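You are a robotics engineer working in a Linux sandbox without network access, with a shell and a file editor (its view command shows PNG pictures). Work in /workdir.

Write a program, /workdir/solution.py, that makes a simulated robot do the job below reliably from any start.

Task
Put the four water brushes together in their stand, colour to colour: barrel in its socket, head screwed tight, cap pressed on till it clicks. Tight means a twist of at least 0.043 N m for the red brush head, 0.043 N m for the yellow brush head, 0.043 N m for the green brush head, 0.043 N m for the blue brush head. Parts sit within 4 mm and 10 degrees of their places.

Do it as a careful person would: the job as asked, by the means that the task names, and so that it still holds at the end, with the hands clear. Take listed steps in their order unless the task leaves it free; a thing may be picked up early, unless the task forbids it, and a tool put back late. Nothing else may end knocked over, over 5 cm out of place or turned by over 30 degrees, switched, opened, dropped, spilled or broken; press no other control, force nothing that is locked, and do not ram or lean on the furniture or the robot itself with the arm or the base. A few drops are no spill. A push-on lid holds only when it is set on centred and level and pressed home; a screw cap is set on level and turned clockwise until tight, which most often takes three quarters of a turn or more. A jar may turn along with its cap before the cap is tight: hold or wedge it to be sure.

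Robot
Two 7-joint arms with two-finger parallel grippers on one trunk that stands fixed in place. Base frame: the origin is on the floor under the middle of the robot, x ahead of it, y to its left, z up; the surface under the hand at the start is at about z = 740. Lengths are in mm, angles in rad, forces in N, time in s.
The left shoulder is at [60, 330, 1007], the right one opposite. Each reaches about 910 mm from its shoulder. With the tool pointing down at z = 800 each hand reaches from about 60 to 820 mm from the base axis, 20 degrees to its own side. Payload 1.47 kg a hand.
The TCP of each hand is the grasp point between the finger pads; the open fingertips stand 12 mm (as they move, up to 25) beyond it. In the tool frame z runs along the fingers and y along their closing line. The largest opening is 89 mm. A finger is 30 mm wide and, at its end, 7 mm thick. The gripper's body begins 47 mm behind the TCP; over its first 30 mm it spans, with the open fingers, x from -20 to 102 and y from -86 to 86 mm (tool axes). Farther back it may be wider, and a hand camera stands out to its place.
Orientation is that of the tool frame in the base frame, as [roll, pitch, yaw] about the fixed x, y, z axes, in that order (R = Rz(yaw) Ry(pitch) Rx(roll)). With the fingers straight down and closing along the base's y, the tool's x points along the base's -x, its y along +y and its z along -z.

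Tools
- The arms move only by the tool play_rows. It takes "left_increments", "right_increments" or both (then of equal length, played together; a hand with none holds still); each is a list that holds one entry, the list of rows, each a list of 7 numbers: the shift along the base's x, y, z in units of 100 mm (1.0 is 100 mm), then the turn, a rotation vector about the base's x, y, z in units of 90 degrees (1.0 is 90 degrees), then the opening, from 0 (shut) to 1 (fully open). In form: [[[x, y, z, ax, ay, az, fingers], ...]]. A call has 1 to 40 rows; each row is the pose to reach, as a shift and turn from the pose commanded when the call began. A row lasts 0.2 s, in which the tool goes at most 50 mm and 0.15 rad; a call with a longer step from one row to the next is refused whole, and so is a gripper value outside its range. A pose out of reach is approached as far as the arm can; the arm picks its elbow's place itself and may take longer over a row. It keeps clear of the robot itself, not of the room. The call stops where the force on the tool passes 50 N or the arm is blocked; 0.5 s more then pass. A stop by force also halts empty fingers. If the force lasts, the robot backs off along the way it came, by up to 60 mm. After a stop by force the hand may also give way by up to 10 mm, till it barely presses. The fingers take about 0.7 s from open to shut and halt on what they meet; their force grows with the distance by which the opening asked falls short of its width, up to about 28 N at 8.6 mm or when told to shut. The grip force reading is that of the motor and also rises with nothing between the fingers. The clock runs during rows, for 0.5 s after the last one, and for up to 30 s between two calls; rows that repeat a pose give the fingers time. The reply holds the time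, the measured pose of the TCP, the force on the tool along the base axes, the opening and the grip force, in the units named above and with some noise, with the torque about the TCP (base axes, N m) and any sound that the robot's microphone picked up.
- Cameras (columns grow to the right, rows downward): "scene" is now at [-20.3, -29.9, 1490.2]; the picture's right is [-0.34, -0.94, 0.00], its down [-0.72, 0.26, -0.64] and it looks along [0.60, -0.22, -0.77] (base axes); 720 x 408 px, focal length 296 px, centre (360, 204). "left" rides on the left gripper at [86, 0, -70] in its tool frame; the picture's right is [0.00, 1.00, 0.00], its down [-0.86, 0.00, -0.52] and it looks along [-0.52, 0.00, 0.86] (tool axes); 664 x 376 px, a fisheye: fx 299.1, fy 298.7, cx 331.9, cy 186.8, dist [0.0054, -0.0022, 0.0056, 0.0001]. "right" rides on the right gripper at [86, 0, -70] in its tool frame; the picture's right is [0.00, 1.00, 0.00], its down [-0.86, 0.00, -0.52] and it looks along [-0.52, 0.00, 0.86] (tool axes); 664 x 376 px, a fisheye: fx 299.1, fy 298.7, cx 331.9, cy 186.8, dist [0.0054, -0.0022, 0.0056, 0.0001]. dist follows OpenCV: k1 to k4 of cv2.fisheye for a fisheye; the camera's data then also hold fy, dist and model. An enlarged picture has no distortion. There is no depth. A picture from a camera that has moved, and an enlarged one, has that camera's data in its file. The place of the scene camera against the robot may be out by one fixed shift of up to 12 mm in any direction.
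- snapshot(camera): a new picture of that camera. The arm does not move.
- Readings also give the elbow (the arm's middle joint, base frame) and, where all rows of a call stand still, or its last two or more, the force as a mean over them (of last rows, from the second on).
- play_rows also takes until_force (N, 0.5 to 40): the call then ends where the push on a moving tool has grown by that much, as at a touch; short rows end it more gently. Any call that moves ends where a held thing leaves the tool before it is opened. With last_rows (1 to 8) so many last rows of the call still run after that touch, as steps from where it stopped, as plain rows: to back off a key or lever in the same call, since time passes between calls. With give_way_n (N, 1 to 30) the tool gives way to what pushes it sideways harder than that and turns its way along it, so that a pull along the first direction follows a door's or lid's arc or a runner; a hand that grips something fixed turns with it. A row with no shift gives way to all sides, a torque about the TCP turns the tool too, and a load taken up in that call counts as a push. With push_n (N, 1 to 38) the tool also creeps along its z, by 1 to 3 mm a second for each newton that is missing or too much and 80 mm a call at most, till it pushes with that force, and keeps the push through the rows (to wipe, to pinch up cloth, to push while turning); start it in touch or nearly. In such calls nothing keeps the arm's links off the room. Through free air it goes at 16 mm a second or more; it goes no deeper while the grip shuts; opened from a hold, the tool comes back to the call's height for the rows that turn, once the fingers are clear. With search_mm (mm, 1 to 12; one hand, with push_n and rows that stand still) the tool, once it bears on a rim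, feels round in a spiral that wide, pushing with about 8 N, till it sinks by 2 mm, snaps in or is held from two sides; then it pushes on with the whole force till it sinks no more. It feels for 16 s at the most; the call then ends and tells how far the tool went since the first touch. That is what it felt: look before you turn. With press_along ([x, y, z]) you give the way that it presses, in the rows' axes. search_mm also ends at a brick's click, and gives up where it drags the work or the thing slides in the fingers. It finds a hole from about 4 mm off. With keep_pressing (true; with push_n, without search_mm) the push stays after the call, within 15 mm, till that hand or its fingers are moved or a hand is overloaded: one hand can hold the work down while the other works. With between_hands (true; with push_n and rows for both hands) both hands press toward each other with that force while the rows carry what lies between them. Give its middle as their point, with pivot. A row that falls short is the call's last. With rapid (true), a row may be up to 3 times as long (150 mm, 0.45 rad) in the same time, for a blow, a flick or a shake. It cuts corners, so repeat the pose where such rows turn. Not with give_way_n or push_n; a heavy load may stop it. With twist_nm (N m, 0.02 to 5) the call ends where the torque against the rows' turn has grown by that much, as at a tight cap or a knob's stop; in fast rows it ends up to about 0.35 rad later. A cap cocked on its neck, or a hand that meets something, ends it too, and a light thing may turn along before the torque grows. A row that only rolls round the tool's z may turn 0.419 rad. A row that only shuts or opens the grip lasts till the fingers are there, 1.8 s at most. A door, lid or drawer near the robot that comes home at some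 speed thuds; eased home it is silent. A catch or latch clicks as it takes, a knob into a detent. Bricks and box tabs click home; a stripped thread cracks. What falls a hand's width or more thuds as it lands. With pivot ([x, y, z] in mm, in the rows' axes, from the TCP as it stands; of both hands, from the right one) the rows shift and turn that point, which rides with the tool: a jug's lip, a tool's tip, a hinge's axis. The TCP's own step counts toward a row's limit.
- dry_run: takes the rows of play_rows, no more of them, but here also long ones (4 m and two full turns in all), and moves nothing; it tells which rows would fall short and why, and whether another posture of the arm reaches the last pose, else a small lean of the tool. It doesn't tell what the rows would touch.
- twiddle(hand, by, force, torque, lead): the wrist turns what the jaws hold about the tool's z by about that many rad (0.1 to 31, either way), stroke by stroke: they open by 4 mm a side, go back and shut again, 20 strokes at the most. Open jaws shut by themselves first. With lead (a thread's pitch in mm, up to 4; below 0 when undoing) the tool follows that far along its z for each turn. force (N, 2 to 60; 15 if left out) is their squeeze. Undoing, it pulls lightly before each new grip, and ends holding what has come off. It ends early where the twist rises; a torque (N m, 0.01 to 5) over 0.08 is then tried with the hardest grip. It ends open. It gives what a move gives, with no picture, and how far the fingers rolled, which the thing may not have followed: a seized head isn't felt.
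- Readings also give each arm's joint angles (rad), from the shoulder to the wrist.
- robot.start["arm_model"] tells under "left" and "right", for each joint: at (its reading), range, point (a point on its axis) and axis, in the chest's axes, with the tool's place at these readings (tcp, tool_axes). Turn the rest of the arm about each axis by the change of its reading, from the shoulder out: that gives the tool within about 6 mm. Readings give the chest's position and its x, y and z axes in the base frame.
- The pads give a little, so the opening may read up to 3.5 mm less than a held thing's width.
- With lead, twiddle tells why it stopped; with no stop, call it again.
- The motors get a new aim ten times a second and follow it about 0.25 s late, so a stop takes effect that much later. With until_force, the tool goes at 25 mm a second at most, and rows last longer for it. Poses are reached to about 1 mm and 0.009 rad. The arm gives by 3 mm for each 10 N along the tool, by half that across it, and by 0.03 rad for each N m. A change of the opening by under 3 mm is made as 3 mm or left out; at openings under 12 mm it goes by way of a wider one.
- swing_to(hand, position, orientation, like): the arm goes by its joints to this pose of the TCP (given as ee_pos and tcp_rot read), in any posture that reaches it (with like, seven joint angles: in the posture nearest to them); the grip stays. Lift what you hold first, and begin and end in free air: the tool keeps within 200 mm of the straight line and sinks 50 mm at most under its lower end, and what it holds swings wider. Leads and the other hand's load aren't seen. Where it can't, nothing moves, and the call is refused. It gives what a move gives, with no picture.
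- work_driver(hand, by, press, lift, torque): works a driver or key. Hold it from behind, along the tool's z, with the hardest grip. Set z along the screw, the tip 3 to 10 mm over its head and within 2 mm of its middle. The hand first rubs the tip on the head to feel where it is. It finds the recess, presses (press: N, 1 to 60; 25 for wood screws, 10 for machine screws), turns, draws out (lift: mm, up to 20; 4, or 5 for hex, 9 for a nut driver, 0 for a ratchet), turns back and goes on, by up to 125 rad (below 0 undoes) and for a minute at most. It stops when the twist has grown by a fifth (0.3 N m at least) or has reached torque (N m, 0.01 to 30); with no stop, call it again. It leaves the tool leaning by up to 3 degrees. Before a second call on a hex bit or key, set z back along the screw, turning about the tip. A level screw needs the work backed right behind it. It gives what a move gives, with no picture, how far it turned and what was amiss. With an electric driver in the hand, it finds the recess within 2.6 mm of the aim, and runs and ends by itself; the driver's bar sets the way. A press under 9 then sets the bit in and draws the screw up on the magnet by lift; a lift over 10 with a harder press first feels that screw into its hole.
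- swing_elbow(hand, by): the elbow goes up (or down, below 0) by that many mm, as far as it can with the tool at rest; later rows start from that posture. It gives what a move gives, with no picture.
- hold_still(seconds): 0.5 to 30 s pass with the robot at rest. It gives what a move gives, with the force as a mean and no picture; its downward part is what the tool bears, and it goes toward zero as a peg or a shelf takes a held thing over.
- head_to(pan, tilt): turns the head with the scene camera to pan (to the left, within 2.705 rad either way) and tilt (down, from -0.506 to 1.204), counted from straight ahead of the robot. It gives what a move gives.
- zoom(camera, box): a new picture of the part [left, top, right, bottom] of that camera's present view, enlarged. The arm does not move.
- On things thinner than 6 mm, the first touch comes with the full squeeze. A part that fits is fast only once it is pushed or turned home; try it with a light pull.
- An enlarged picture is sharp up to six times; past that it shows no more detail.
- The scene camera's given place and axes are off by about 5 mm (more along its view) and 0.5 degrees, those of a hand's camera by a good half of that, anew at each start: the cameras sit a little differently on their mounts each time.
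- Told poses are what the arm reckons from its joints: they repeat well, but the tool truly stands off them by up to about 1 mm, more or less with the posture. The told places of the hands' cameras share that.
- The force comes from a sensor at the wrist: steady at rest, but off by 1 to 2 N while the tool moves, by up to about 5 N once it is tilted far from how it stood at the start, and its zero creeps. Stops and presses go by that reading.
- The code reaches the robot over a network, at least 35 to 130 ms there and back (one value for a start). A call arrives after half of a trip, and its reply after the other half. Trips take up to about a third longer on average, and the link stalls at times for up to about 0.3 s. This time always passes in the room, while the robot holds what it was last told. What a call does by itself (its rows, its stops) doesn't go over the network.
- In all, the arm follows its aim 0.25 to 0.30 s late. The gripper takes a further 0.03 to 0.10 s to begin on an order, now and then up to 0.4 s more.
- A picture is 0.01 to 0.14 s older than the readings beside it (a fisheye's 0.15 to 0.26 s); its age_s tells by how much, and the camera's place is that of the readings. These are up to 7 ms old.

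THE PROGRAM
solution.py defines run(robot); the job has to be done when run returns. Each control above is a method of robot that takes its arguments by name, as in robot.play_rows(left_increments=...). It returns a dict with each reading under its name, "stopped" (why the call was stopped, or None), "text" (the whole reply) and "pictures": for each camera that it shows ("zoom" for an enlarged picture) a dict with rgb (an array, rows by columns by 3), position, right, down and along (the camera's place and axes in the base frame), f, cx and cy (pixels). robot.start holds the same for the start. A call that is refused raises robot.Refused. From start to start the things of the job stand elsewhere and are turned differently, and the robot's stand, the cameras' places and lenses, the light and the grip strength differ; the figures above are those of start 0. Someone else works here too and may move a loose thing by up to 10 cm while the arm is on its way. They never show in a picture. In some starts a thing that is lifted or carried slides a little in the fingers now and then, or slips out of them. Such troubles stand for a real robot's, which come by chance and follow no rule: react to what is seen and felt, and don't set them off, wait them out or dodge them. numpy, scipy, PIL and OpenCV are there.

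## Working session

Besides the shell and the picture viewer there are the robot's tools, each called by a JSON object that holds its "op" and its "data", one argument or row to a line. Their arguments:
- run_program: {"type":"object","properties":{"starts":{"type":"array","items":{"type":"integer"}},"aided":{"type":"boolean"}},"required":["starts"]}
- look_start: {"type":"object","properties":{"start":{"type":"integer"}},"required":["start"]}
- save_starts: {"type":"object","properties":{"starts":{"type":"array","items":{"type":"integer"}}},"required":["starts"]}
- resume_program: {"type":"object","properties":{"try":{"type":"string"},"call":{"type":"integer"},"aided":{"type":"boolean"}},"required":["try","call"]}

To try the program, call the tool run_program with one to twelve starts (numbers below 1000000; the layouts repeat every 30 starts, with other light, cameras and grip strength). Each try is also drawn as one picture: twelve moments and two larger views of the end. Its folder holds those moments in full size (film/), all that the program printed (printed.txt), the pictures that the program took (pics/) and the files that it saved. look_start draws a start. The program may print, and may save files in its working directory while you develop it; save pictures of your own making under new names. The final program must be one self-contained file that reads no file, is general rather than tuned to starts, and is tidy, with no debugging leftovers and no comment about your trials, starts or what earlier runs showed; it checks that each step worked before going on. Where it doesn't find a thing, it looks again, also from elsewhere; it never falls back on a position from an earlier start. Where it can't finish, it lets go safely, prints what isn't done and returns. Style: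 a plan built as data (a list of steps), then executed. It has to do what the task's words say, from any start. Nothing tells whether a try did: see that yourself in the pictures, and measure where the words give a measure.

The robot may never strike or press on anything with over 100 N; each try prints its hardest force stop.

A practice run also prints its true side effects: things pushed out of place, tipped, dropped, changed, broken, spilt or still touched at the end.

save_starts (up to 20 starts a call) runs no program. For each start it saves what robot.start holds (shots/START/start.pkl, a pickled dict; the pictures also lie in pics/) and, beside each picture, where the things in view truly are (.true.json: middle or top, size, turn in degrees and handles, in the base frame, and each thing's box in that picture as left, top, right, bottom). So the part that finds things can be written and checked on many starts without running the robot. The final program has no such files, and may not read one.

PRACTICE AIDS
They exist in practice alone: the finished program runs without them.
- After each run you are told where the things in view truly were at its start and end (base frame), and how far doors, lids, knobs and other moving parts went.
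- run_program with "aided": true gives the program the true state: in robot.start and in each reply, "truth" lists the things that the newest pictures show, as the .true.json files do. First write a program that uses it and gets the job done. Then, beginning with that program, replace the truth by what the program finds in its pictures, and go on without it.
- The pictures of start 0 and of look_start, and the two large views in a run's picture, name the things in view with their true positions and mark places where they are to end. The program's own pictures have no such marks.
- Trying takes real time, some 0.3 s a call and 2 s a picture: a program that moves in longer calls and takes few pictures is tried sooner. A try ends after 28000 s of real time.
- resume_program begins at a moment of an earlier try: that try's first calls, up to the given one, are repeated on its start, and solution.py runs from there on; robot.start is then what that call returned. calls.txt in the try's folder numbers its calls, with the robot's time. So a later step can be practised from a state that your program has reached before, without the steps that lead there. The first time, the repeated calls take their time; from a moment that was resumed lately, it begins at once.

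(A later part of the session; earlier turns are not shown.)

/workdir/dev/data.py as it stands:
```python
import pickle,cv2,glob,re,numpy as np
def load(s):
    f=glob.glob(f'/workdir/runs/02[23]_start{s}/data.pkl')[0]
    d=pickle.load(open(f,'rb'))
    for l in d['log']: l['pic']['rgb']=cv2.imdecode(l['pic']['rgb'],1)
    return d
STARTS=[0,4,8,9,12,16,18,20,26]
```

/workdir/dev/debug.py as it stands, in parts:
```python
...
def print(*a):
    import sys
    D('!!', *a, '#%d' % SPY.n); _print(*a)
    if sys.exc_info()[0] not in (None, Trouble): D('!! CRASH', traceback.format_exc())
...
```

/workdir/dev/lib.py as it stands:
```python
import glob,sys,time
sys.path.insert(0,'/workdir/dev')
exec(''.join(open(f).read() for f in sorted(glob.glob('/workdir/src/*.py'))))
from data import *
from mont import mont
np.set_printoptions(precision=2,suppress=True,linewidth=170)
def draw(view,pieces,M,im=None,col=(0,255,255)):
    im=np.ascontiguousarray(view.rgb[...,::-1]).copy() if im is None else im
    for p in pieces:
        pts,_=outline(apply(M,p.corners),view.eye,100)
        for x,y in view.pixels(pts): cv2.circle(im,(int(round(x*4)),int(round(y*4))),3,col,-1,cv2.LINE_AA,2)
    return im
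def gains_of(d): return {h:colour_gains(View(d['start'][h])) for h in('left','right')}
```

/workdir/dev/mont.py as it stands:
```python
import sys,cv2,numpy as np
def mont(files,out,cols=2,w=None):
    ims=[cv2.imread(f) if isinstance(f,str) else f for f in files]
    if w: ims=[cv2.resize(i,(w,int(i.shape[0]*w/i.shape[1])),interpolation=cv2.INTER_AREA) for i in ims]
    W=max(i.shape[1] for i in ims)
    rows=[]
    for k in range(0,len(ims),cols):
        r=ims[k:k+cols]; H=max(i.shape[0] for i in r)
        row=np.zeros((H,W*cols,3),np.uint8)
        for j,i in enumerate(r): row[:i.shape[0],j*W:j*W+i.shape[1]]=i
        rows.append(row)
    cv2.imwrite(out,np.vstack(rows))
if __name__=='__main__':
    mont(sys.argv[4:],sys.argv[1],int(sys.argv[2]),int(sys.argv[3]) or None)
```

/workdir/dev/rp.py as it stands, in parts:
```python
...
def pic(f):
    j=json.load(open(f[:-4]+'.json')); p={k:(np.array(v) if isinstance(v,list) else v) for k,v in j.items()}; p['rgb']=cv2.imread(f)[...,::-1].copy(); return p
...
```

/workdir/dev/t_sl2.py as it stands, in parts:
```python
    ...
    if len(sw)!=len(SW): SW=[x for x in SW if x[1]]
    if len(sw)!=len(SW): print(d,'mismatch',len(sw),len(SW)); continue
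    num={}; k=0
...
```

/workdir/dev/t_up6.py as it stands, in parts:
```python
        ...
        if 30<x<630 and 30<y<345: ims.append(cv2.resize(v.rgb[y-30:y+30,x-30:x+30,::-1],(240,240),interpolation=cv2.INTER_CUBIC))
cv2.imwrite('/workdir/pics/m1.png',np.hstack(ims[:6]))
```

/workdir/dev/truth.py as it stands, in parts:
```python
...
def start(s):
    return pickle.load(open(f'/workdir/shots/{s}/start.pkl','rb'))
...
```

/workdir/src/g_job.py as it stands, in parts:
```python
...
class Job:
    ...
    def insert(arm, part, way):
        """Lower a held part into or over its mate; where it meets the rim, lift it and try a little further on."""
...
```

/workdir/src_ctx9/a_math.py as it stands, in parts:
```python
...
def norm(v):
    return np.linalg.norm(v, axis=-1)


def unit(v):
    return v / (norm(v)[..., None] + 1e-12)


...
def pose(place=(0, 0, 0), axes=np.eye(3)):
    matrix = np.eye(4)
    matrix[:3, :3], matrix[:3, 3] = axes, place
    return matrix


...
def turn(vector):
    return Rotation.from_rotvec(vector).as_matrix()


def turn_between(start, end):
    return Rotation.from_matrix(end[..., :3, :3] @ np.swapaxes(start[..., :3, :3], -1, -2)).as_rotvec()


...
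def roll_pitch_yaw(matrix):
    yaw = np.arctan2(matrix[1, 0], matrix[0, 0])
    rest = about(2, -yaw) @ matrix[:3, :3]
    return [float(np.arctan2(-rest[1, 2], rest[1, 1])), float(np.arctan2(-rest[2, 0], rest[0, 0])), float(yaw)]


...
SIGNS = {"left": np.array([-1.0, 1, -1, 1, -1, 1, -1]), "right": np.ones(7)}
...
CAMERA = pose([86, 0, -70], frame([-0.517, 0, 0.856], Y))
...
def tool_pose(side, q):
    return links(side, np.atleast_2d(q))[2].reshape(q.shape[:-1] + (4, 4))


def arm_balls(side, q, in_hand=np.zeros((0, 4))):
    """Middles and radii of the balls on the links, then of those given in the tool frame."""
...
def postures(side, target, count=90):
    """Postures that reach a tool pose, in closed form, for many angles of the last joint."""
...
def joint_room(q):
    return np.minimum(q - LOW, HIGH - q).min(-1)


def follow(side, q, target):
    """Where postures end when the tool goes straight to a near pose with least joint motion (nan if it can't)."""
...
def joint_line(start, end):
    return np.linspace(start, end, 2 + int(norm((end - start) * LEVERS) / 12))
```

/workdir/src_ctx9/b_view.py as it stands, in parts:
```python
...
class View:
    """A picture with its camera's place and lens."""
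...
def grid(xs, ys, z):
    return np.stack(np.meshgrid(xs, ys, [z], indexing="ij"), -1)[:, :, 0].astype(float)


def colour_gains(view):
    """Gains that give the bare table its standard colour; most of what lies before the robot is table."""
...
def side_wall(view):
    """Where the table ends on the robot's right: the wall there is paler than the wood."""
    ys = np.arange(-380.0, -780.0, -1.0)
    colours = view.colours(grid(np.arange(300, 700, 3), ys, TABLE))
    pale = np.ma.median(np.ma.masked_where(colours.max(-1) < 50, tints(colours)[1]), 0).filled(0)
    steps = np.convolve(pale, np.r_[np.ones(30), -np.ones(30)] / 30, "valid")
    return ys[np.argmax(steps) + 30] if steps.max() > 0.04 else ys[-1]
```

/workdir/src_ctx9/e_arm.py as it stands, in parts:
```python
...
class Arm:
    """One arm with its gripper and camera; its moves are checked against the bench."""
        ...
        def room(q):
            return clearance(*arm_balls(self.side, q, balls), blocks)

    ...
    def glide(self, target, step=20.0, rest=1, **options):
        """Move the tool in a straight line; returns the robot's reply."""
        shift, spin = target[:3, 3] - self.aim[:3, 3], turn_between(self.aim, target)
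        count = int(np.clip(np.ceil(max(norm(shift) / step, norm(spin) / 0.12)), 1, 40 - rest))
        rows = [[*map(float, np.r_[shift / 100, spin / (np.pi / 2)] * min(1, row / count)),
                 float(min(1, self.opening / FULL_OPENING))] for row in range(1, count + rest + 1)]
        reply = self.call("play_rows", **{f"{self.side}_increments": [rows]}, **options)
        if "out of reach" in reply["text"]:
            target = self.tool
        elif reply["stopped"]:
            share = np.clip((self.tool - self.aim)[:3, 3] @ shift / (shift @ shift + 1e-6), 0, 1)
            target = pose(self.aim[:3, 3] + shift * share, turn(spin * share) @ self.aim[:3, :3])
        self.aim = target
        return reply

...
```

```bash
cd /workdir && cat dev/t_dev.py; cat dev/rp.py; cat dev/t_w109.py
```

```text
from rp import *
rows=[]
for d in sorted(glob.glob('/workdir/runs/04[0-6]_start*')):
    if not os.path.exists(d+'/data.pkl'): continue
    S=pickle.load(open(d+'/data.pkl','rb'))[0]
    p=pic(d+'/pics/000_right.png'); w=side_wall(View(p,colour_gains(View(p))))
    for side,ok,qs,like,q,load in S:
        if ok: rows.append((d[-11:],side,qs[side=='right'],like,q,load,w))
pickle.dump(rows,open('/workdir/dev/swrows.pkl','wb'))
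print(len(rows))
D=[]
for d,side,q0,like,q,load,w in rows:
    m,r=arm_balls(side,np.array([like,q])); line,_=arm_balls(side,joint_line(q0,q))
    D.append((np.abs(q-like).max(),norm(m[1]-m[0]).max(),(m[0,:,1]-r).min()-w,(m[1,:,1]-r).min()-w,(line[...,1]-r).min()-w,like[1],joint_room(like),side=='right',load))
D=np.array(D)
for i,n in (0,'dq'),(1,'ball mm'): print(n,np.percentile(D[:,i],[50,75,90,99,99.9,100]))
R=D[D[:,7]==1]
print('right',len(R),'room to wall <0,<5,<10,<20:',[(int((R[:,2]<t).sum()),int((R[:,3]<t).sum())) for t in (-5,0,5,10,20)])
for i in np.argsort(D[:,3])[:14]: print(rows[i][0],D[i],rows[i][3],rows[i][4]-rows[i][3])
print()
for i in np.argsort(-D[:,1])[:10]: print(rows[i][0],D[i],rows[i][3],rows[i][4]-rows[i][3])
"""pictures of a run by call number"""
from lib import *
import json,pickle,re,os
def pic(f):
    j=json.load(open(f[:-4]+'.json')); p={k:(np.array(v) if isinstance(v,list) else v) for k,v in j.items()}; p['rgb']=cv2.imread(f)[...,::-1].copy(); return p
class Run:
    def __init__(s,r,st):
        s.d=d=f'/workdir/runs/{r}_start{st}'
        calls=[l.split() for l in open(d+'/calls.txt') if l[0].isdigit()]
        ns=[int(c[0]) for c in calls if c[3] in('zoom','snapshot')]
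        fs=sorted([f for f in glob.glob(d+'/pics/*.png') if not os.path.basename(f).startswith('000')],key=lambda f:int(os.path.basename(f).split('_')[0]))
        s.files=dict(zip(ns,fs)); s.n=(len(ns),len(fs))
        s.gains={h:colour_gains(View(pic(f'{d}/pics/000_{h}.png'))) for h in('left','right')}
        s.log=open(d+'/debug.txt').read().split('\n')
        l=[l for l in s.log if 'missing' in l][-1]; o=re.findall(r'array\(\[(.*?)\]\)',l); s.off={h:np.array([float(x) for x in a.split(',')]) for h,a in zip(('left','right'),o)}
    def view(s,n,side=None):
        f=s.files[n]; side=side or f[:-4].split('_')[-1]; p=pic(f)
        if 'zoom' in f: return View(p,s.gains[side],s.off[side])
        a=Arm.__new__(Arm); a.width,a.load,a.gains,a.offset=88.8,None,s.gains[side],s.off[side]; a.tool=pose(p['position'],frame(p['along'],p['right']))@inv(CAMERA)
        return a.view(p,True)
    def bench(s,name):
        d,parts,T=pickle.load(open(f'{s.d}/{name}.pkl','rb')); b=Bench(d['wall'])
        def un(x):
            if isinstance(x,tuple) and isinstance(x[0],str): return Block(*x[1:])
            return [un(i) for i in x] if isinstance(x,list) else x
        for k,v in d.items(): setattr(b,k,un(v))
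        for k,(p,m) in parts.items(): b.parts[k].pose,b.parts[k].mounted=p,m
        return b,T
    def arms(s,b):
        class R: Refused=Exception
        r=R(); r.start=pickle.load(open('/workdir/shots/0/start.pkl','rb'))
        A=[Arm(r,h,b,1) for h in('left','right')]; A[0].other,A[1].other=A[1],A[0]
        for a in A: a.q=REST.copy(); a.tool=tool_pose(a.side,a.q)
        return A,Planner(b,A)
def dots(im,v,pts,col):
    for x,y in v.pixels(pts): cv2.circle(im,(int(round(x*4)),int(round(y*4))),4,col,-1,cv2.LINE_AA,2)
from rp import *
q=np.array([[-1.272, 0.211, 1.754, 2.285, -0.209, 0.805, 0.188]])
m,r=arm_balls('right',q); i=np.argmin(m[0,:,1]-r); print('lowest y',m[0,i],r[i],(m[0,:,1]-r).min())
def views_of(d,n=8):
    g={h:colour_gains(View(pic(f'{d}/pics/000_{h}.png'))) for h in('left','right')}
    fs=sorted([f for f in glob.glob(d+'/pics/*.png') if not os.path.basename(f).startswith('000') and 'zoom' not in f],key=lambda f:int(os.path.basename(f).split('_')[0]))[:n]
    V=[]
    for f in fs:
        p=pic(f); side=f[:-4].split('_')[-1]
        a=Arm.__new__(Arm); a.width,a.load,a.gains,a.offset=88.8,None,g[side],np.zeros(3); a.tool=pose(p['position'],frame(p['along'],p['right']))@inv(CAMERA)
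        V.append(a.view(p,True))
    return g,V
if __name__=='__main__':
  for d in sorted(glob.glob('/workdir/runs/0[345]*_start109')+glob.glob('/workdir/runs/0[345]*_start49')+glob.glob('/workdir/runs/0[345]*_start19')):
    if not os.path.exists(d+'/pics/000_right.png'): continue
    g,V=views_of(d)
    w=side_wall(View(pic(d+'/pics/000_right.png'),g['right'])); b=Bench(w)
    fl=layer(V,TABLE,2.0); b.find_wall(fl)
    ys,wood=fl.cells[0,:,0,1],np.median(fl.of('table')[70:270,:,0],0)
    print(d[-12:],w,b.wall,[(int(y),round(float(x),1)) for y,x in zip(ys,wood) if -620<y<-440 and y%20==0])
```

```bash
cd /workdir/dev && cat lib.py | head -30; cat > t_l.py <<'E'
from rp import *
a=np.array([-1.353,-0.066,1.817,2.267,-0.089,0.698,0.553]); b=np.array([-1.272,0.211,1.754,2.285,-0.209,0.805,0.188])
for t in (0,.25,.5,.75,1,1.5,2,3,4,5):
    q=a+t*(b-a); m,r=arm_balls('right',q[None]); print(t,q.round(2),round((m[0,:,1]-r).min()+494,1),tool_pose('right',q)[:3,3].round())
E
python3 t_l.py; cd ..; python3 - <<'E'
import sys; sys.path.insert(0,'dev')
from rp import *
rows=pickle.load(open('/workdir/dev/swrows.pkl','rb'))
D=[]
for d,side,q0,like,q,load,w in rows:
    m,r=arm_balls(side,np.array([like,q]))
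    D.append((np.abs(q-like).max(),norm(m[1]-m[0]).max()))
D=np.array(D)
for i in np.argsort(-D[:,1])[:14]: print(rows[i][0],rows[i][1],D[i].round(2),'q0',rows[i][2].round(2),'like',rows[i][3].round(2),'dev',(rows[i][4]-rows[i][3]).round(2))
E
```

```text
import glob,sys,time
sys.path.insert(0,'/workdir/dev')
exec(''.join(open(f).read() for f in sorted(glob.glob('/workdir/src/*.py'))))
from data import *
from mont import mont
np.set_printoptions(precision=2,suppress=True,linewidth=170)
def draw(view,pieces,M,im=None,col=(0,255,255)):
    im=np.ascontiguousarray(view.rgb[...,::-1]).copy() if im is None else im
    for p in pieces:
        pts,_=outline(apply(M,p.corners),view.eye,100)
        for x,y in view.pixels(pts): cv2.circle(im,(int(round(x*4)),int(round(y*4))),3,col,-1,cv2.LINE_AA,2)
    return im
def gains_of(d): return {h:colour_gains(View(d['start'][h])) for h in('left','right')}
0 [-1.35 -0.07  1.82  2.27 -0.09  0.7   0.55] 63.6 [ 498. -128.  903.]
0.25 [-1.33  0.    1.8   2.27 -0.12  0.72  0.46] 44.0 [ 490. -126.  906.]
0.5 [-1.31  0.07  1.79  2.28 -0.15  0.75  0.37] 25.0 [ 482. -125.  908.]
0.75 [-1.29  0.14  1.77  2.28 -0.18  0.78  0.28] 6.8 [ 474. -123.  908.]
1 [-1.27  0.21  1.75  2.28 -0.21  0.8   0.19] -10.7 [ 466. -122.  908.]
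1.5 [-1.23  0.35  1.72  2.29 -0.27  0.86  0.01] -42.7 [ 450. -119.  905.]
2 [-1.19  0.49  1.69  2.3  -0.33  0.91 -0.18] -70.2 [ 432. -116.  899.]
3 [-1.11  0.77  1.63  2.32 -0.45  1.02 -0.54] -109.4 [ 392. -107.  879.]
4 [-1.03  1.04  1.57  2.34 -0.57  1.13 -0.91] -125.2 [345. -93. 853.]
5 [-0.95  1.32  1.5   2.36 -0.69  1.23 -1.27] -117.7 [288. -75. 827.]
043_start45 right [  1.49 230.09] q0 [ 0.07  0.06 -0.06  1.81  0.09  1.56  0.05] like [ 0.4   0.13  0.24  1.99  0.1   1.14 -1.78] dev [-0.25 -0.08 -0.21 -0.12 -0.08  0.29  1.49]
042_start34 right [  0.59 190.16] q0 [-0.52  0.66  2.02  2.37 -1.62  1.32  2.35] like [-0.43  0.16  1.43  2.34 -1.08  1.38  2.07] dev [-0.09  0.5   0.59  0.02 -0.54 -0.06  0.28]
045_start59 right [  0.45 131.72] q0 [-2.66 -1.47  1.43  0.87  1.89  1.8  -1.13] like [-1.41 -1.03  0.7   1.64  0.82  1.64 -1.35] dev [ 0.45  0.3   0.05  0.05 -0.45 -0.25  0.29]
042_start34 right [  0.36 115.08] q0 [-0.44  1.17  1.92  2.17 -1.48  1.21  0.71] like [-0.51  1.46  2.27  2.2  -1.93  1.3   1.53] dev [-0.24 -0.32 -0.1  -0.02  0.2  -0.36  0.08]
043_start51 right [  0.38 111.58] q0 [-1.05 -0.8   1.08  2.02  0.83  1.37  1.75] like [-1.63 -0.97  0.84  1.66  1.12  1.61  1.89] dev [ 0.35  0.3   0.07  0.04 -0.38 -0.3   0.18]
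042_start43 right [  0.76 108.56] q0 [ 0.39  0.54  0.57  1.77  0.32  1.18 -1.38] like [-0.05  0.26  0.69  2.14  0.11  1.15 -2.55] dev [ 0.3   0.18 -0.1  -0.25  0.08  0.04  0.76]
043_start54 left [ 1.07 88.61] q0 [ 0.28  0.59 -1.3   2.44  2.31  0.68 -2.09] like [ 0.28  0.73 -1.47  2.17  1.77  1.1  -0.55] dev [ 0.01 -0.12  0.14  0.17  0.26 -0.43 -1.07]
044_start58 right [ 0.22 64.72] q0 [-0.26 -0.85  0.26  2.3   0.    1.5   1.49] like [-1.36 -0.89  0.81  1.58  0.64  1.62  1.9 ] dev [ 0.22  0.16  0.03  0.02 -0.22 -0.11  0.15]
042_start36 right [ 0.19 56.29] q0 [-1.24  0.44  1.91  2.2  -0.46  1.15 -0.02] like [-0.72 -0.    1.58  2.14 -0.23  1.25  0.05] dev [-0.01 -0.19 -0.04  0.01  0.18 -0.03 -0.16]
044_start56 right [ 0.61 50.33] q0 [ 0.81  0.27 -0.68  2.29  1.42  0.5  -1.84] like [ 0.83  0.25 -0.65  2.    0.93  0.88 -0.31] dev [ 0.06  0.02 -0.05  0.13  0.02 -0.24 -0.61]
043_start47 left [ 0.49 38.62] q0 [-0.87  0.07 -0.17  2.29  0.93  1.   -0.61] like [-1.26 -0.01  0.39  2.18  0.55  1.05  0.77] dev [ 0.49  0.   -0.48 -0.   -0.01 -0.    0.01]
043_start46 right [ 0.13 38.35] q0 [-1.    0.28  1.59  2.49 -0.96  1.2   1.98] like [-1.09  0.08  1.52  2.42 -0.64  1.26  1.96] dev [-0.02  0.13  0.03 -0.01 -0.09  0.07  0.08]
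042_start32 right [ 0.42 33.17] q0 [-0.18 -0.12  0.38  2.21  0.36  1.05  1.48] like [-0.4   0.02  0.91  2.1  -0.16  1.22 -0.17] dev [ 0.42 -0.01 -0.42  0.    0.01 -0.   -0.01]
043_start45 left [ 0.41 32.77] q0 [-0.58  0.31 -0.64  2.28  1.18  0.99 -0.96] like [-0.11  0.46 -1.08  2.15  1.08  1.06  0.38] dev [-0.09 -0.1   0.14  0.09 -0.01 -0.16 -0.41]
```

```bash
cd /workdir && cat > solution.py <<'E'
def run(robot):
    print({k: robot.start[k] for k in ("right_joint angles", "right_ee_pos", "right_tcp_rot", "right_gripper_width", "left_joint angles")})
E
sed -n 1,30p runs/050_start109/calls.txt | awk '{printf "%s:%s ",$1,$4}'; ls runs/050_start109/pics | head -30 | tr '\n' ' '; ls shots | tr '\n' ' '
```

```text
1:swing_to 2:play_rows 3:swing_to 4:swing_to 5:swing_to 6:zoom 7:snapshot 8:swing_to 9:snapshot 10:swing_to 11:snapshot 12:swing_to 13:snapshot 14:swing_to 15:play_rows 16:swing_to 17:zoom 18:snapshot 19:swing_to 20:snapshot 21:swing_to 22:snapshot 23:swing_to 24:swing_to 25:snapshot 26:play_rows 27:swing_to 28:swing_to 29:play_rows 30:zoom 000_left.json 000_left.png 000_right.json 000_right.png 000_scene.json 000_scene.png 007_zoom.json 007_zoom.png 008_left.json 008_left.png 011_left.json 011_left.png 013_left.json 013_left.png 015_left.json 015_left.png 020_zoom.json 020_zoom.png 021_right.json 021_right.png 023_right.json 023_right.png 026_right.json 026_right.png 029_right.json 029_right.png 035_zoom.json 035_zoom.png 038_zoom.json 038_zoom.png 0 1 10 11 12 13 14 15 16 17 18 19 2 20 21 22 23 24 25 26 27 28 29 3 4 5 6 7 8 9 
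```

{"op": "resume_program", "data": {
  "try": "050_start109",
  "call": 38
}}

```text
start 109: the program ran to its end; ended at 78 s after 0 calls; force stops 0; side effects: red barrel is still touched; picture: runs/055_start109/film.png
truly, at the start (base frame, mm): brush stand middle [518.0, 53.0, 760.0], turned -73.0 degrees; red brush barrel middle [524.0, -343.0, 764.0], turned -84.0 degrees; yellow brush barrel middle [514.0, -240.0, 764.0], turned -84.0 degrees; green brush barrel middle [529.0, -395.0, 764.0], turned -84.0 degrees; blue brush barrel middle [519.0, -291.0, 764.0], turned -84.0 degrees; red brush head middle [774.0, -127.0, 748.0], turned -44.0 degrees; red brush cap middle [697.0, -115.0, 756.0], turned 140.0 degrees; yellow brush head middle [648.0, -14.0, 755.0], turned -105.0 degrees; yellow brush cap middle [774.0, 81.0, 748.0], turned -137.0 degrees; green brush head middle [568.0, -113.0, 746.0], turned -140.0 degrees; green brush cap middle [631.0, -142.0, 747.0], turned -16.0 degrees; blue brush head middle [684.0, 77.0, 755.0], turned -117.0 degrees; blue brush cap middle [716.0, -207.0, 756.0], turned -168.0 degrees; barrel board middle [520.0, -317.0, 748.0], turned -84.0 degrees; stamp frame middle [605.0, 323.0, 774.0], turned -90.0 degrees; peg board middle [675.0, -90.0, 749.0], turned -83.0 degrees
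truly, at the end (base frame, mm): brush stand middle [518.0, 53.0, 760.0], turned -73.0 degrees; red brush barrel middle [524.0, -344.0, 835.0], turned -85.0 degrees; yellow brush barrel middle [514.0, -240.0, 764.0], turned -84.0 degrees; green brush barrel middle [529.0, -395.0, 764.0], turned -84.0 degrees; blue brush barrel middle [519.0, -291.0, 764.0], turned -84.0 degrees; red brush cap middle [697.0, -115.0, 756.0], turned 140.0 degrees; yellow brush head middle [648.0, -14.0, 755.0], turned -105.0 degrees; yellow brush cap middle [774.0, 81.0, 748.0], turned -137.0 degrees; green brush head middle [568.0, -113.0, 746.0], turned -140.0 degrees; green brush cap middle [631.0, -142.0, 747.0], turned -16.0 degrees; blue brush head middle [684.0, 77.0, 755.0], turned -117.0 degrees; blue brush cap middle [716.0, -207.0, 756.0], turned -168.0 degrees; barrel board middle [520.0, -317.0, 748.0], turned -84.0 degrees; peg board middle [675.0, -90.0, 749.0], turned -83.0 degrees; water brush leaflet middle [922.0, -92.0, 873.0], turned -90.0 degrees
{'right_joint angles': [-2.45, -1.244, 1.784, 1.216, 0.833, 1.995, 2.491], 'right_ee_pos': [561.6, -340.3, 855.8], 'right_tcp_rot': [-3.138, -0.611, -3.031], 'right_gripper_width': 20.0, 'left_joint angles': [0.241, -0.85, -0.246, 2.302, 0.005, 1.497, 1.496]}
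```

{"op": "save_starts", "data": {
  "starts": [109]
}}

```text
shots/109: start.pkl, pics/000_scene.true.json, pics/000_right.true.json, pics/000_left.true.json
```

```bash
cd /workdir && cat src/*.py > solution.py; cd dev && cat > t_mock.py <<'E'
from rp import *
d='/workdir/runs/050_start109'
calls=[l.split()[3] for l in open(d+'/calls.txt') if l[0].isdigit()]
fs=sorted([f for f in glob.glob(d+'/pics/*.png') if not os.path.basename(f).startswith('000')],key=lambda f:int(os.path.basename(f).split('_')[0]))
ns=[i+1 for i,c in enumerate(calls) if c in('zoom','snapshot')]; F=dict(zip(ns,fs))
KNOWN={38:[-2.45,-1.244,1.784,1.216,0.833,1.995,2.491],40:[-1.353,-0.066,1.817,2.267,-0.089,0.698,0.553]}
class Stop(BaseException): pass
class Mock:
    Refused=KeyError
    def __init__(s):
        s.start=pickle.load(open('/workdir/shots/109/start.pkl','rb'))
        for h in 'left','right': s.start['pictures'][h]=pic(f'{d}/pics/000_{h}.png')
        s.n=0; s.q={h:np.array(s.start[h+'_joint angles'])*SIGNS[h] for h in SIGNS}; s.w={h:88.8 for h in SIGNS}; s.aim={h:tool_pose(h,s.q[h]) for h in SIGNS}
    def step(s,c):
        s.n+=1
        if calls[s.n-1]!=c: print('DIVERGED',s.n,c,calls[s.n-1]); raise Stop
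    def reply(s,h):
        if s.n in KNOWN: print('  model',s.q[h],'known',KNOWN[s.n]); s.q[h]=np.array(KNOWN[s.n])
        r=dict(stopped=None,text='')
        for h in SIGNS: r.update({h+'_joint angles':s.q[h]*SIGNS[h],h+'_ee_pos':s.aim[h][:3,3],h+'_tcp_rot':roll_pitch_yaw(s.aim[h]),h+'_gripper_width':s.w[h]})
        return r
    def swing_to(s,hand,position,orientation,like):
        s.step('swing_to'); s.q[hand]=np.array(like)*SIGNS[hand]; s.aim[hand]=tool_pose(hand,s.q[hand]); print(s.n,hand,s.q[hand],np.round(position))
        if s.n>=41: raise Stop
        return s.reply(hand)
    def play_rows(s,**k):
        s.step('play_rows'); h='left' if 'left_increments' in k else 'right'; r=np.array(k[h+'_increments'][0][-1])
        s.aim[h]=pose(s.aim[h][:3,3]+r[:3]*100,turn(r[3:6]*np.pi/2)@s.aim[h][:3,:3]); s.q[h]=follow(h,s.q[h][None],s.aim[h])[0]; s.w[h]=max(r[6]*88.8,20 if s.n>36 else 0)
        if s.n==37: s.w[h]=20
        return s.reply(h)
    def snapshot(s,camera): s.step('snapshot'); p=pic(F[s.n]); print(s.n,'cam off',(s.aim[camera]@CAMERA)[:3,3]-p['position']); return dict(pictures={camera:p})
    def zoom(s,camera,box): s.step('zoom'); p=pic(F[s.n]); print(s.n,'cam off',(s.aim[camera]@CAMERA)[:3,3]-p['position']); return dict(pictures={'zoom':p})
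_r=Arm.route
def route(a,*x):
    p=_r(a,*x)
    if p and len(p)>1: print('route',np.array(p))
    return p
Arm.route=route
try: run(Mock())
except Stop: pass
E
python3 t_mock.py 2>&1 | tail -50
```

```text
1 right [-0.25 -0.85  0.25  2.3   0.    1.5   1.5 ] [ 330. -330. 1124.]
3 left [-0.99 -0.19  0.36  2.07  0.28  1.26  1.16] [ 439.  123. 1029.]
4 left [-1.05 -0.21  0.32  2.18  0.47  1.16 -0.2 ] [ 432.  112. 1006.]
5 left [-1.12 -0.24  0.27  2.32  0.7   1.06 -1.73] [418.  90. 986.]
6 cam off [-0.3 -0.3 -0.7]
7 cam off [-0.3 -0.3 -0.8]
8 left [-0.87  0.25  0.51  1.91  0.17  0.51 -0.53] [653. 109. 986.]
9 cam off [-1.2  1.  -0.6]
10 left [-0.77  0.2   0.62  1.95  0.39  0.64 -0.98] [658. 270. 986.]
11 cam off [-0.4 -0.1 -1.2]
12 left [-0.75 -0.68  0.33  2.66  0.83  0.97 -1.42] [418. 270. 986.]
13 cam off [-1.2  0.3 -0.5]
14 left [-0.25 -0.85  0.25  2.3   0.    1.5  -1.5 ] [ 330.  330. 1124.]
16 right [-0.29 -0.5   1.    2.37 -0.12  0.86  1.29] [418. -92. 986.]
17 cam off [-0.4 -0.4  0.8]
18 cam off [-0.4 -0.4  0.8]
19 right [ 0.01  0.25  0.42  1.89 -0.56  0.58  0.79] [ 653. -111.  986.]
20 cam off [-0.9  0.5  1. ]
21 right [ 0.49  0.15 -0.43  1.99 -0.43  0.6   0.91] [ 658. -322.  986.]
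22 cam off [-1.2  1.2  1.3]
route [[ 0.37 -0.2   0.32  1.79 -0.57  0.6   1.27]
 [-0.06 -0.74  0.22  2.77 -0.29  0.68  0.85]]
23 right [ 0.37 -0.2   0.32  1.79 -0.57  0.6   1.27] [ 529.   22. 1304.]
24 right [-0.06 -0.74  0.22  2.77 -0.29  0.68  0.85] [ 418. -322.  986.]
25 cam off [-0.3  1.8  1.7]
route [[-1.   -0.8   0.75  2.02  0.18  0.89  1.48]
 [-2.14 -1.15  1.65  1.59  0.99  1.69  2.49]]
27 right [-1.   -0.8   0.75  2.02  0.18  0.89  1.48] [ 519. -347. 1268.]
28 right [-2.14 -1.15  1.65  1.59  0.99  1.69  2.49] [ 581. -297.  875.]
30 cam off [-0.23 -0.26  0.28]
32 cam off [-0.35 -0.12  0.58]
  model [-2.45 -1.23  1.8   1.22  0.82  1.98  2.5 ] known [-2.45, -1.244, 1.784, 1.216, 0.833, 1.995, 2.491]
route [[-1.45 -0.05  1.91  2.27 -0.12  0.7   0.58]
 [-0.42  0.42  1.35  2.07 -0.88  1.79 -1.32]
 [-0.13  1.02  1.63  1.65 -1.12  1.54 -1.92]]
39 right [-1.75 -0.41  1.87  1.95  0.17  1.09  1.16] [ 551. -251.  939.]
40 right [-1.45 -0.05  1.91  2.27 -0.12  0.7   0.58] [ 498. -129.  903.]
  model [-1.45 -0.05  1.91  2.27 -0.12  0.7   0.58] known [-1.353, -0.066, 1.817, 2.267, -0.089, 0.698, 0.553]
41 right [-0.42  0.42  1.35  2.07 -0.88  1.79 -1.32] [ 411. -182.  938.]
```

```bash
cd /workdir/dev && cat > t_l.py <<'E'
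from rp import *
a=np.array([-1.353,-0.066,1.817,2.267,-0.089,0.698,0.553]); b=np.array([-1.272,0.211,1.754,2.285,-0.209,0.805,0.188])
like=np.array([-0.42,0.42,1.35,2.07,-0.88,1.79,-1.32])
T=tool_pose('right',like); P=postures('right',T,400)
c=unit(P-a)@unit(b-a)
for i in np.argsort(-c)[:4]: print(c[i].round(3),P[i],joint_room(P[i]).round(2))
print('like cos',unit(like-a)@unit(b-a))
L=joint_line(a,like); tcp=tool_pose('right',L)[:,:3,3]
print(len(L),'bow',norm(tcp-np.linspace(tcp[0],tcp[-1],len(L))).max(),'min z',tcp[:,2].min())
for q in L[::8]:
    M=tool_pose('right',q); m,r=arm_balls('right',q[None]); print(q,M[:3,3].round(),M[:3,2],round((m[0,:,1]-r).min()+494))
A,B=tool_pose('right',a),tool_pose('right',b)
print('total turn',turn_between(A,T),'done',turn_between(A,B),'shift',(T-A)[:3,3],(B-A)[:3,3])
E
python3 t_l.py
```

```text
0.895 [-0.48  0.71  1.53  2.04 -1.03  2.01 -1.19] 1.1
0.895 [-0.48  0.67  1.52  2.04 -1.01  1.98 -1.2 ] 1.11
0.895 [-0.48  0.74  1.55  2.04 -1.05  2.04 -1.17] 1.07
0.895 [-0.47  0.64  1.5   2.05 -1.    1.96 -1.21] 1.11
like cos 0.8808284999766661
68 bow 39.3622300587727 min z 903.3246567442387
[-1.35 -0.07  1.82  2.27 -0.09  0.7   0.55] [ 498. -128.  903.] [ 0.2  -0.03 -0.98] 64
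[-1.24 -0.01  1.76  2.24 -0.18  0.83  0.33] [ 474. -121.  907.] [ 0.14 -0.09 -0.99] 52
[-1.13  0.05  1.71  2.22 -0.28  0.96  0.11] [ 453. -121.  911.] [ 0.09 -0.15 -0.98] 42
[-1.02  0.11  1.65  2.2  -0.37  1.09 -0.12] [ 436. -126.  914.] [ 0.05 -0.24 -0.97] 34
[-0.91  0.17  1.59  2.17 -0.47  1.22 -0.34] [ 422. -135.  917.] [ 0.03 -0.33 -0.94] 29
[-0.8   0.22  1.54  2.15 -0.56  1.35 -0.57] [ 413. -146.  921.] [ 0.02 -0.43 -0.9 ] 27
[-0.68  0.28  1.48  2.13 -0.66  1.48 -0.79] [ 408. -158.  925.] [ 0.03 -0.53 -0.85] 28
[-0.57  0.34  1.43  2.1  -0.75  1.61 -1.01] [ 407. -170.  929.] [ 0.05 -0.62 -0.78] 33
[-0.46  0.4   1.37  2.08 -0.84  1.74 -1.24] [ 410. -179.  935.] [ 0.08 -0.71 -0.7 ] 42
total turn [-0.68  1.16  2.35] done [0.07 0.12 0.45] shift [-86.53 -54.08  34.65] [-31.41   6.3    4.63]
```

```bash
cd /workdir/dev && cat > t_dur.py <<'E'
from rp import *
rows=[]
for d in sorted(glob.glob('/workdir/runs/04[0-6]_start*')):
    if not os.path.exists(d+'/data.pkl'): continue
    S=[s for s in pickle.load(open(d+'/data.pkl','rb'))[0] if s[1]]
    calls=[l.split() for l in open(d+'/calls.txt') if l[0].isdigit()]
    idx=[i for i,c in enumerate(calls) if c[3]=='swing_to']
    if len(idx)!=len(S): print('mismatch',d,len(idx),len(S)); continue
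    for i,(side,ok,qs,like,q,load) in zip(idx,S):
        if i: rows.append((d[-11:],i+1,side,qs[side=='right'],like,q,load,float(calls[i][1])-float(calls[i-1][1]),calls[i-1][3],qs[side!='right']))
pickle.dump(rows,open('durrows.pkl','wb'))
import matplotlib; matplotlib.use('Agg'); import matplotlib.pyplot as plt
x=np.array([np.abs(r[5]-r[3]).max() for r in rows]); t=np.array([r[7] for r in rows]); prev=np.array([r[8]=='swing_to' for r in rows])
x2=np.array([norm(np.diff(tool_pose(r[2],joint_line(r[3],r[5]))[:,:3,3],axis=0)).sum() for r in rows])
f,a=plt.subplots(1,2,figsize=(14,6)); a[0].scatter(x[prev],t[prev],s=3); a[1].scatter(x2[prev],t[prev],s=3)
for b in a: b.set_ylim(0,9); b.grid()
plt.savefig('/workdir/pics/m1.png',dpi=80); print(len(rows),prev.sum())
E
python3 t_dur.py
```

```text
Traceback (most recent call last):
  File "/workdir/dev/t_dur.py", line 12, in <module>
    import matplotlib; matplotlib.use('Agg'); import matplotlib.pyplot as plt
    ^^^^^^^^^^^^^^^^^
ModuleNotFoundError: No module named 'matplotlib'
```

```bash
cd /workdir/dev && cat > t_dur2.py <<'E'
from rp import *
rows=pickle.load(open('durrows.pkl','rb'))
x=np.array([np.abs(r[5]-r[3]).max() for r in rows]); t=np.array([r[7] for r in rows]); prev=np.array([r[8]=='swing_to' for r in rows])
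im=np.full((700,1100,3),255,np.uint8)
for k in range(10): cv2.line(im,(0,700-k*75),(1100,700-k*75),(210,210,210)); cv2.putText(im,str(k),(2,697-k*75),0,.5,(0,0,0))
for k in range(5): cv2.line(im,(k*250,0),(k*250,700),(210,210,210))
for a,b,p in zip(x,t,prev): cv2.circle(im,(int(a*500),int(700-b*75+np.random.uniform(-3,3))),2,(0,0,255) if p else (255,150,0),-1)
cv2.imwrite('/workdir/pics/m1.png',im); print(len(rows),prev.sum())
E
python3 t_dur2.py
```

```text
6389 2767
```

View /workdir/pics/m1.png

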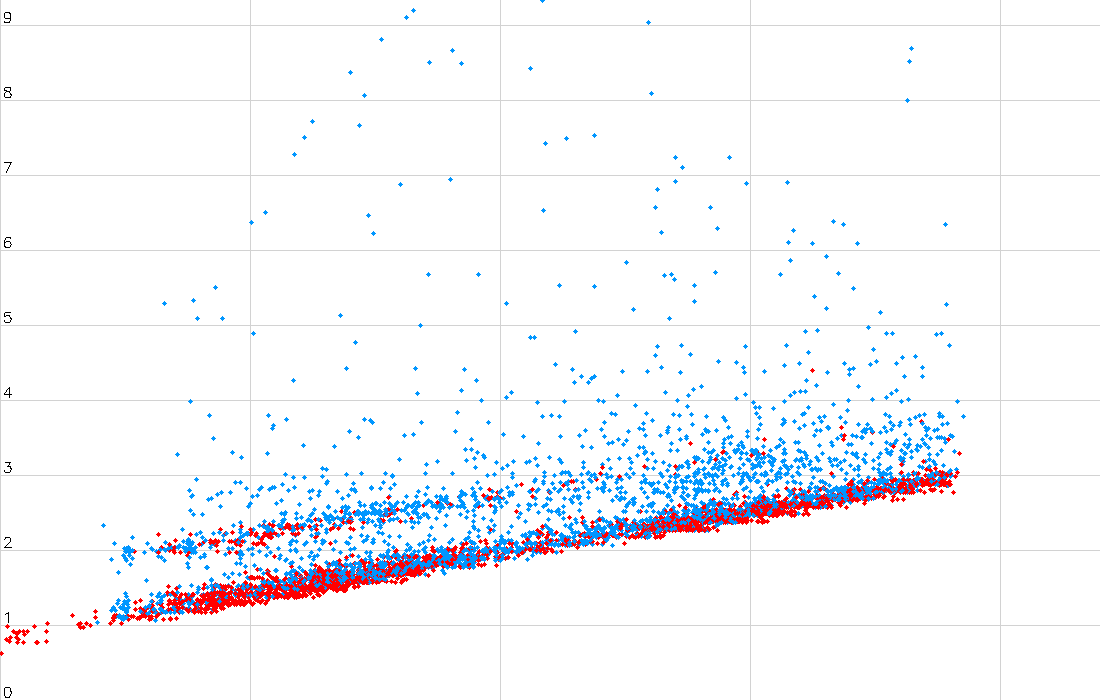

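```bash
cd /workdir/dev && cat > t_dur3.py <<'E'
from rp import *
rows=pickle.load(open('durrows.pkl','rb'))
out=[]
for k,r in enumerate(rows):
    if r[8]!='swing_to': continue
    d,n,side,q0,like,q,load,t,prev,oq=r
    L=joint_line(q0,q); M=tool_pose(side,L); tcp=M[:,:3,3]
    ex=t-0.85-1.12*np.abs(q-q0).max()
    out.append((ex,np.abs(q-q0).max(),load,side=='right',rows[k-1][2]==side,norm(tcp-np.linspace(tcp[0],tcp[-1],len(L))).max(),tcp[0,2],tcp[-1,2],tcp[:,2].min()-min(tcp[0,2],tcp[-1,2]),norm(tcp[-1]-tcp[0]),norm(turn_between(M[0],M[-1])),np.abs(q-like).max(),n,k))
O=np.array(out); hi=O[:,0]>0.45
print('share',hi.mean(),hi.sum())
for j,nm in enumerate('ex dq load right same bow z0 z1 sink dist turn dev n'.split()): print(nm,np.percentile(O[hi,j],[0,10,50,90,100]),np.percentile(O[~hi,j],[0,10,50,90,100]))
for o in O[hi][::9]: r=rows[int(o[-1])]; print(r[0],r[1],r[2],o[:2],r[3],r[4]-r[3],(r[5]-r[4]).round(2)[np.argmax(np.abs(r[5]-r[4]))])
E
python3 t_dur3.py
```

```text
share 0.05963136971449223 165
ex [0.49 0.66 0.76 0.86 1.73] [-0.25 -0.1  -0.02  0.1   0.43]
dq [0.27 0.41 0.63 1.37 1.9 ] [0.   0.45 0.89 1.7  1.92]
load [0. 0. 0. 1. 1.] [0. 0. 0. 1. 1.]
right [0. 0. 1. 1. 1.] [0. 0. 1. 1. 1.]
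same [1. 1. 1. 1. 1.] [1. 1. 1. 1. 1.]
bow [  1.5    6.98  20.92  77.74 126.83] [  0.     1.98  11.1   45.8  127.06]
z0 [ 778.17  846.11  955.02 1218.54 1389.62] [ 786.34  837.7   937.11 1057.63 1390.69]
z1 [ 799.66  839.    922.18 1122.49 1332.12] [ 786.34  833.13  921.2  1026.64 1318.41]
sink [-26.8   -7.96   0.     0.     0.  ] [-31.77  -1.69   0.     0.     0.  ]
dist [ 37.11 110.31 229.92 427.2  677.22] [  0.44  35.95 125.04 298.36 704.32]
turn [0.08 0.41 0.76 1.59 2.84] [0.   0.4  0.96 1.82 3.11]
dev [0.   0.   0.02 0.05 0.38] [0.   0.01 0.03 0.07 1.49]
n [ 24.   41.8 410.  752.4 967. ] [   2.    49.2  331.5  673.  1009. ]
/040_start8 46 left [0.76 0.62] [-0.74 -0.05 -0.12  1.65  0.17  1.05 -0.09] [ 0.09  0.39 -0.14  0.23  0.09  0.09  0.62] -0.01
042_start34 379 right [0.75 1.51] [-0.58  0.4   1.65  2.5  -1.51  1.53  1.9 ] [ 0.33 -1.25 -1.4  -0.2   1.51 -0.03 -0.4 ] -0.0
042_start35 355 right [0.69 0.77] [-0.02  0.6   0.5   1.66 -1.51  0.72  1.2 ] [ 0.15  0.03  0.18 -0.18  0.5   0.47 -0.78] 0.02
042_start41 351 right [0.74 0.99] [ 0.98 -0.07 -0.49  2.49 -0.43  0.99  0.74] [-0.95  0.03  0.62  0.1   0.57 -1.   -0.25] -0.15
042_start43 503 right [0.86 0.53] [-0.15  0.21  0.58  1.66  0.04  0.92 -2.01] [ 0.08  0.01  0.14  0.52  0.08  0.23 -0.54] 0.03
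043_start44 333 right [0.84 0.63] [-0.11  0.17  0.13  1.78  0.01  1.01  1.53] [ 0.08  0.34 -0.16 -0.14 -0.25  0.1   0.64] -0.02
043_start47 210 left [0.84 0.54] [-0.29  0.26 -0.46  1.51 -0.54  0.57  1.79] [ 0.33  0.15  0.13  0.55 -0.38  0.1   0.19] -0.04
043_start49 165 right [0.69 0.68] [ 0.83 -0.16 -0.26  2.11  0.01  1.56  1.64] [-0.61 -0.23  0.68  0.48  0.15 -0.31 -0.12] 0.01
043_start51 25 right [0.66 0.53] [ 0.02 -0.61  0.7   2.47 -0.78  0.49  1.04] [-0.09 -0.13 -0.43  0.3   0.53  0.19 -0.19] -0.01
043_start54 547 right [0.79 0.59] [-0.25  0.02  0.58  2.44  0.19  1.34 -2.52] [-0.34  0.21  0.6  -0.16 -0.15 -0.21 -0.03] -0.01
044_start55 657 right [0.7  0.76] [ 1.2   0.5  -0.78  1.92  2.13  0.39 -1.38] [-0.75  0.06  0.72 -0.2  -0.33  0.12  0.26] 0.02
044_start57 602 right [0.72 1.1 ] [-1.33 -0.14  1.47  1.6   1.01  1.83  0.9 ] [ 1.01  0.76 -0.7  -0.63 -0.5  -0.48 -1.1 ] -0.01
044_start59 24 right [0.76 0.98] [ 0.35 -0.21  0.34  1.79 -0.57  0.59  1.27] [-0.41 -0.53 -0.12  0.98  0.28  0.08 -0.42] 0.01
044_start59 946 right [0.77 0.43] [-0.2  -0.5   0.5   2.82 -0.36  1.1   0.52] [ 0.12 -0.22 -0.22 -0.07  0.11 -0.43  0.33] 0.01
045_start59 147 right [0.8 0.4] [-0.96 -0.72  0.75  1.68  0.38  1.39 -1.06] [ 0.09 -0.11 -0.37  0.29 -0.02  0.18 -0.39] 0.07
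046_start65 148 left [0.72 0.47] [-0.19  0.06 -0.27  2.19  1.01  0.87 -1.7 ] [ 0.29  0.4  -0.51 -0.05  0.46 -0.25 -0.1 ] 0.04
046_start69 632 right [0.79 0.5 ] [ 0.23 -0.35  0.25  2.06  0.23  1.3   1.52] [-0.47 -0.5  -0.    0.24 -0.23  0.2  -0.02] -0.01
046_start72 499 right [0.83 0.47] [-0.32  0.11  1.28  2.15 -0.44  0.9  -1.07] [ 0.08  0.4   0.21 -0.23 -0.37  0.48  0.1 ] -0.03
046_start76 514 right [0.78 0.59] [-0.2   0.24  0.32  2.    0.28  1.1   1.05] [ 0.6   0.1  -0.19 -0.23 -0.16  0.08  0.36] 0.0
```

```bash
cd /workdir && cat src/a_math.py > solution.py && cat >> solution.py <<'E'

def run(robot):
    np.set_printoptions(precision=2, suppress=True)
    a = np.array(robot.start["right_joint angles"]); like = np.array([-0.42,0.42,1.35,2.07,-0.88,1.79,-1.32])
    t = [robot.start["time"]]
    def go(q, tag):
        T = tool_pose("right", q)
        try: r = robot.swing_to(hand="right", position=T[:3,3].tolist(), orientation=roll_pitch_yaw(T), like=q.tolist())
        except robot.Refused as e: print(tag, "refused", e); return True
        print(tag, round(r["time"]-t[0],2), np.array(r["right_joint angles"])-q, r["stopped"], [l for l in r["text"].split("\n") if not l.startswith(("left","right","chest","head","time"))])
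        t[0] = r["time"]
        return not r["stopped"]
    for f in 0.3, 0.5, 0.7, 0.85, 1.0:
        if not go(a + f*(like-a), f): return
        if not go(a, "back"): return
E
```

```text
(no output)
```

{"op": "resume_program", "data": {
  "try": "050_start109",
  "call": 40
}}

```text
start 109: the program ran to its end; ended at 93 s after 9 calls; force stops 0; side effects: red barrel is still touched; picture: runs/057_start109/film.png
truly, at the start (base frame, mm): brush stand middle [518.0, 53.0, 760.0], turned -73.0 degrees; red brush barrel middle [524.0, -343.0, 764.0], turned -84.0 degrees; yellow brush barrel middle [514.0, -240.0, 764.0], turned -84.0 degrees; green brush barrel middle [529.0, -395.0, 764.0], turned -84.0 degrees; blue brush barrel middle [519.0, -291.0, 764.0], turned -84.0 degrees; red brush head middle [774.0, -127.0, 748.0], turned -44.0 degrees; red brush cap middle [697.0, -115.0, 756.0], turned 140.0 degrees; yellow brush head middle [648.0, -14.0, 755.0], turned -105.0 degrees; yellow brush cap middle [774.0, 81.0, 748.0], turned -137.0 degrees; green brush head middle [568.0, -113.0, 746.0], turned -140.0 degrees; green brush cap middle [631.0, -142.0, 747.0], turned -16.0 degrees; blue brush head middle [684.0, 77.0, 755.0], turned -117.0 degrees; blue brush cap middle [716.0, -207.0, 756.0], turned -168.0 degrees; barrel board middle [520.0, -317.0, 748.0], turned -84.0 degrees; stamp frame middle [605.0, 323.0, 774.0], turned -90.0 degrees; peg board middle [675.0, -90.0, 749.0], turned -83.0 degrees
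truly, at the end (base frame, mm): brush stand middle [518.0, 53.0, 760.0], turned -73.0 degrees; red brush barrel middle [490.0, -110.0, 871.0], turned 111.0 degrees; yellow brush barrel middle [514.0, -240.0, 764.0], turned -84.0 degrees; green brush barrel middle [529.0, -395.0, 764.0], turned -84.0 degrees; blue brush barrel middle [519.0, -291.0, 764.0], turned -84.0 degrees; red brush head middle [774.0, -127.0, 748.0], turned -44.0 degrees; red brush cap middle [697.0, -115.0, 756.0], turned 140.0 degrees; yellow brush head middle [648.0, -14.0, 755.0], turned -105.0 degrees; yellow brush cap middle [774.0, 81.0, 748.0], turned -137.0 degrees; green brush head middle [568.0, -113.0, 746.0], turned -140.0 degrees; green brush cap middle [631.0, -142.0, 747.0], turned -16.0 degrees; blue brush head middle [684.0, 77.0, 755.0], turned -117.0 degrees; blue brush cap middle [716.0, -207.0, 756.0], turned -168.0 degrees; barrel board middle [520.0, -317.0, 748.0], turned -84.0 degrees; peg board middle [675.0, -90.0, 749.0], turned -83.0 degrees
0.3 1.5 [ 0.02  0.02 -0.01  0.   -0.02  0.    0.02] None []
back 1.3 [ 0.09 -0.04 -0.1   0.    0.06 -0.   -0.05] None []
0.5 refused it found no way there; nothing moved
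back 0.8 [ 0.09 -0.04 -0.1   0.    0.06 -0.   -0.05] None []
0.7 refused it found no way there; nothing moved
back 0.9 [ 0.09 -0.04 -0.1   0.    0.06 -0.   -0.05] None []
0.85 2.5 [ 0.02 -0.03 -0.03  0.    0.02 -0.02 -0.02] None []
back 2.5 [ 0.08 -0.02 -0.08  0.    0.04 -0.01 -0.03] None []
1.0 2.4 [-0.83 -0.2   0.39  0.22  0.61 -1.01  1.62] stopped (right hand): the arm was blocked (forearm on something outside); the commanded pose is now the measured one ['the right forearm leant on something, up to 46 N', 'stops so far: 1', 'stopped (right hand): the arm was blocked (forearm on something outside); the commanded pose is now the measured one']
```

```bash
cd /workdir && cat src/*.py > solution.py; cd dev; grep -h REFUSED ../runs/04[0-6]_start*/debug.txt | cut -c1-110 | sort | uniq -c | sort -rn | head; cat > t_ref.py <<'E'
from rp import *
rows=[]
for d in sorted(glob.glob('/workdir/runs/0[34][0-9]_start*')):
    if not os.path.exists(d+'/data.pkl'): continue
    try: S=pickle.load(open(d+'/data.pkl','rb'))[0]
    except Exception: continue
    p=pic(d+'/pics/000_right.png'); w=side_wall(View(p,colour_gains(View(p))))
    for side,ok,qs,like,q,load in S: rows.append((d[-11:],side,ok,qs[side=='right'],like,q,load,w,qs[side!='right']))
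pickle.dump(rows,open('allsw.pkl','wb'))
print(len(rows),sum(not r[2] for r in rows))
for d,side,ok,q0,like,q,load,w,oq in rows:
    if not ok:
        L=joint_line(q0,like); m,r=arm_balls(side,L); room=(m[...,1]-r).min(1)-w; T=tool_pose(side,L)[:,:3,3]
        print(d,side[0],'L'*load,q0,like,'wall',room[0].round(),room.min().round(),room[-1].round(),T[0].round(),T[-1].round())
E
python3 t_ref.py | tail -50
```

```text
     76    REFUSED swing_to it found no way there; nothing movedTraceback (most recent call last):
  File "/workdir/dev/t_ref.py", line 7, in <module>
    p=pic(d+'/pics/000_right.png'); w=side_wall(View(p,colour_gains(View(p))))
  File "/workdir/dev/rp.py", line 5, in pic
    j=json.load(open(f[:-4]+'.json')); p={k:(np.array(v) if isinstance(v,list) else v) for k,v in j.items()}; p['rgb']=cv2.imread(f)[...,::-1].copy(); return p
                ~~~~^^^^^^^^^^^^^^^^
FileNotFoundError: [Errno 2] No such file or directory: '/workdir/runs/047_start76/pics/000_right.json'
```

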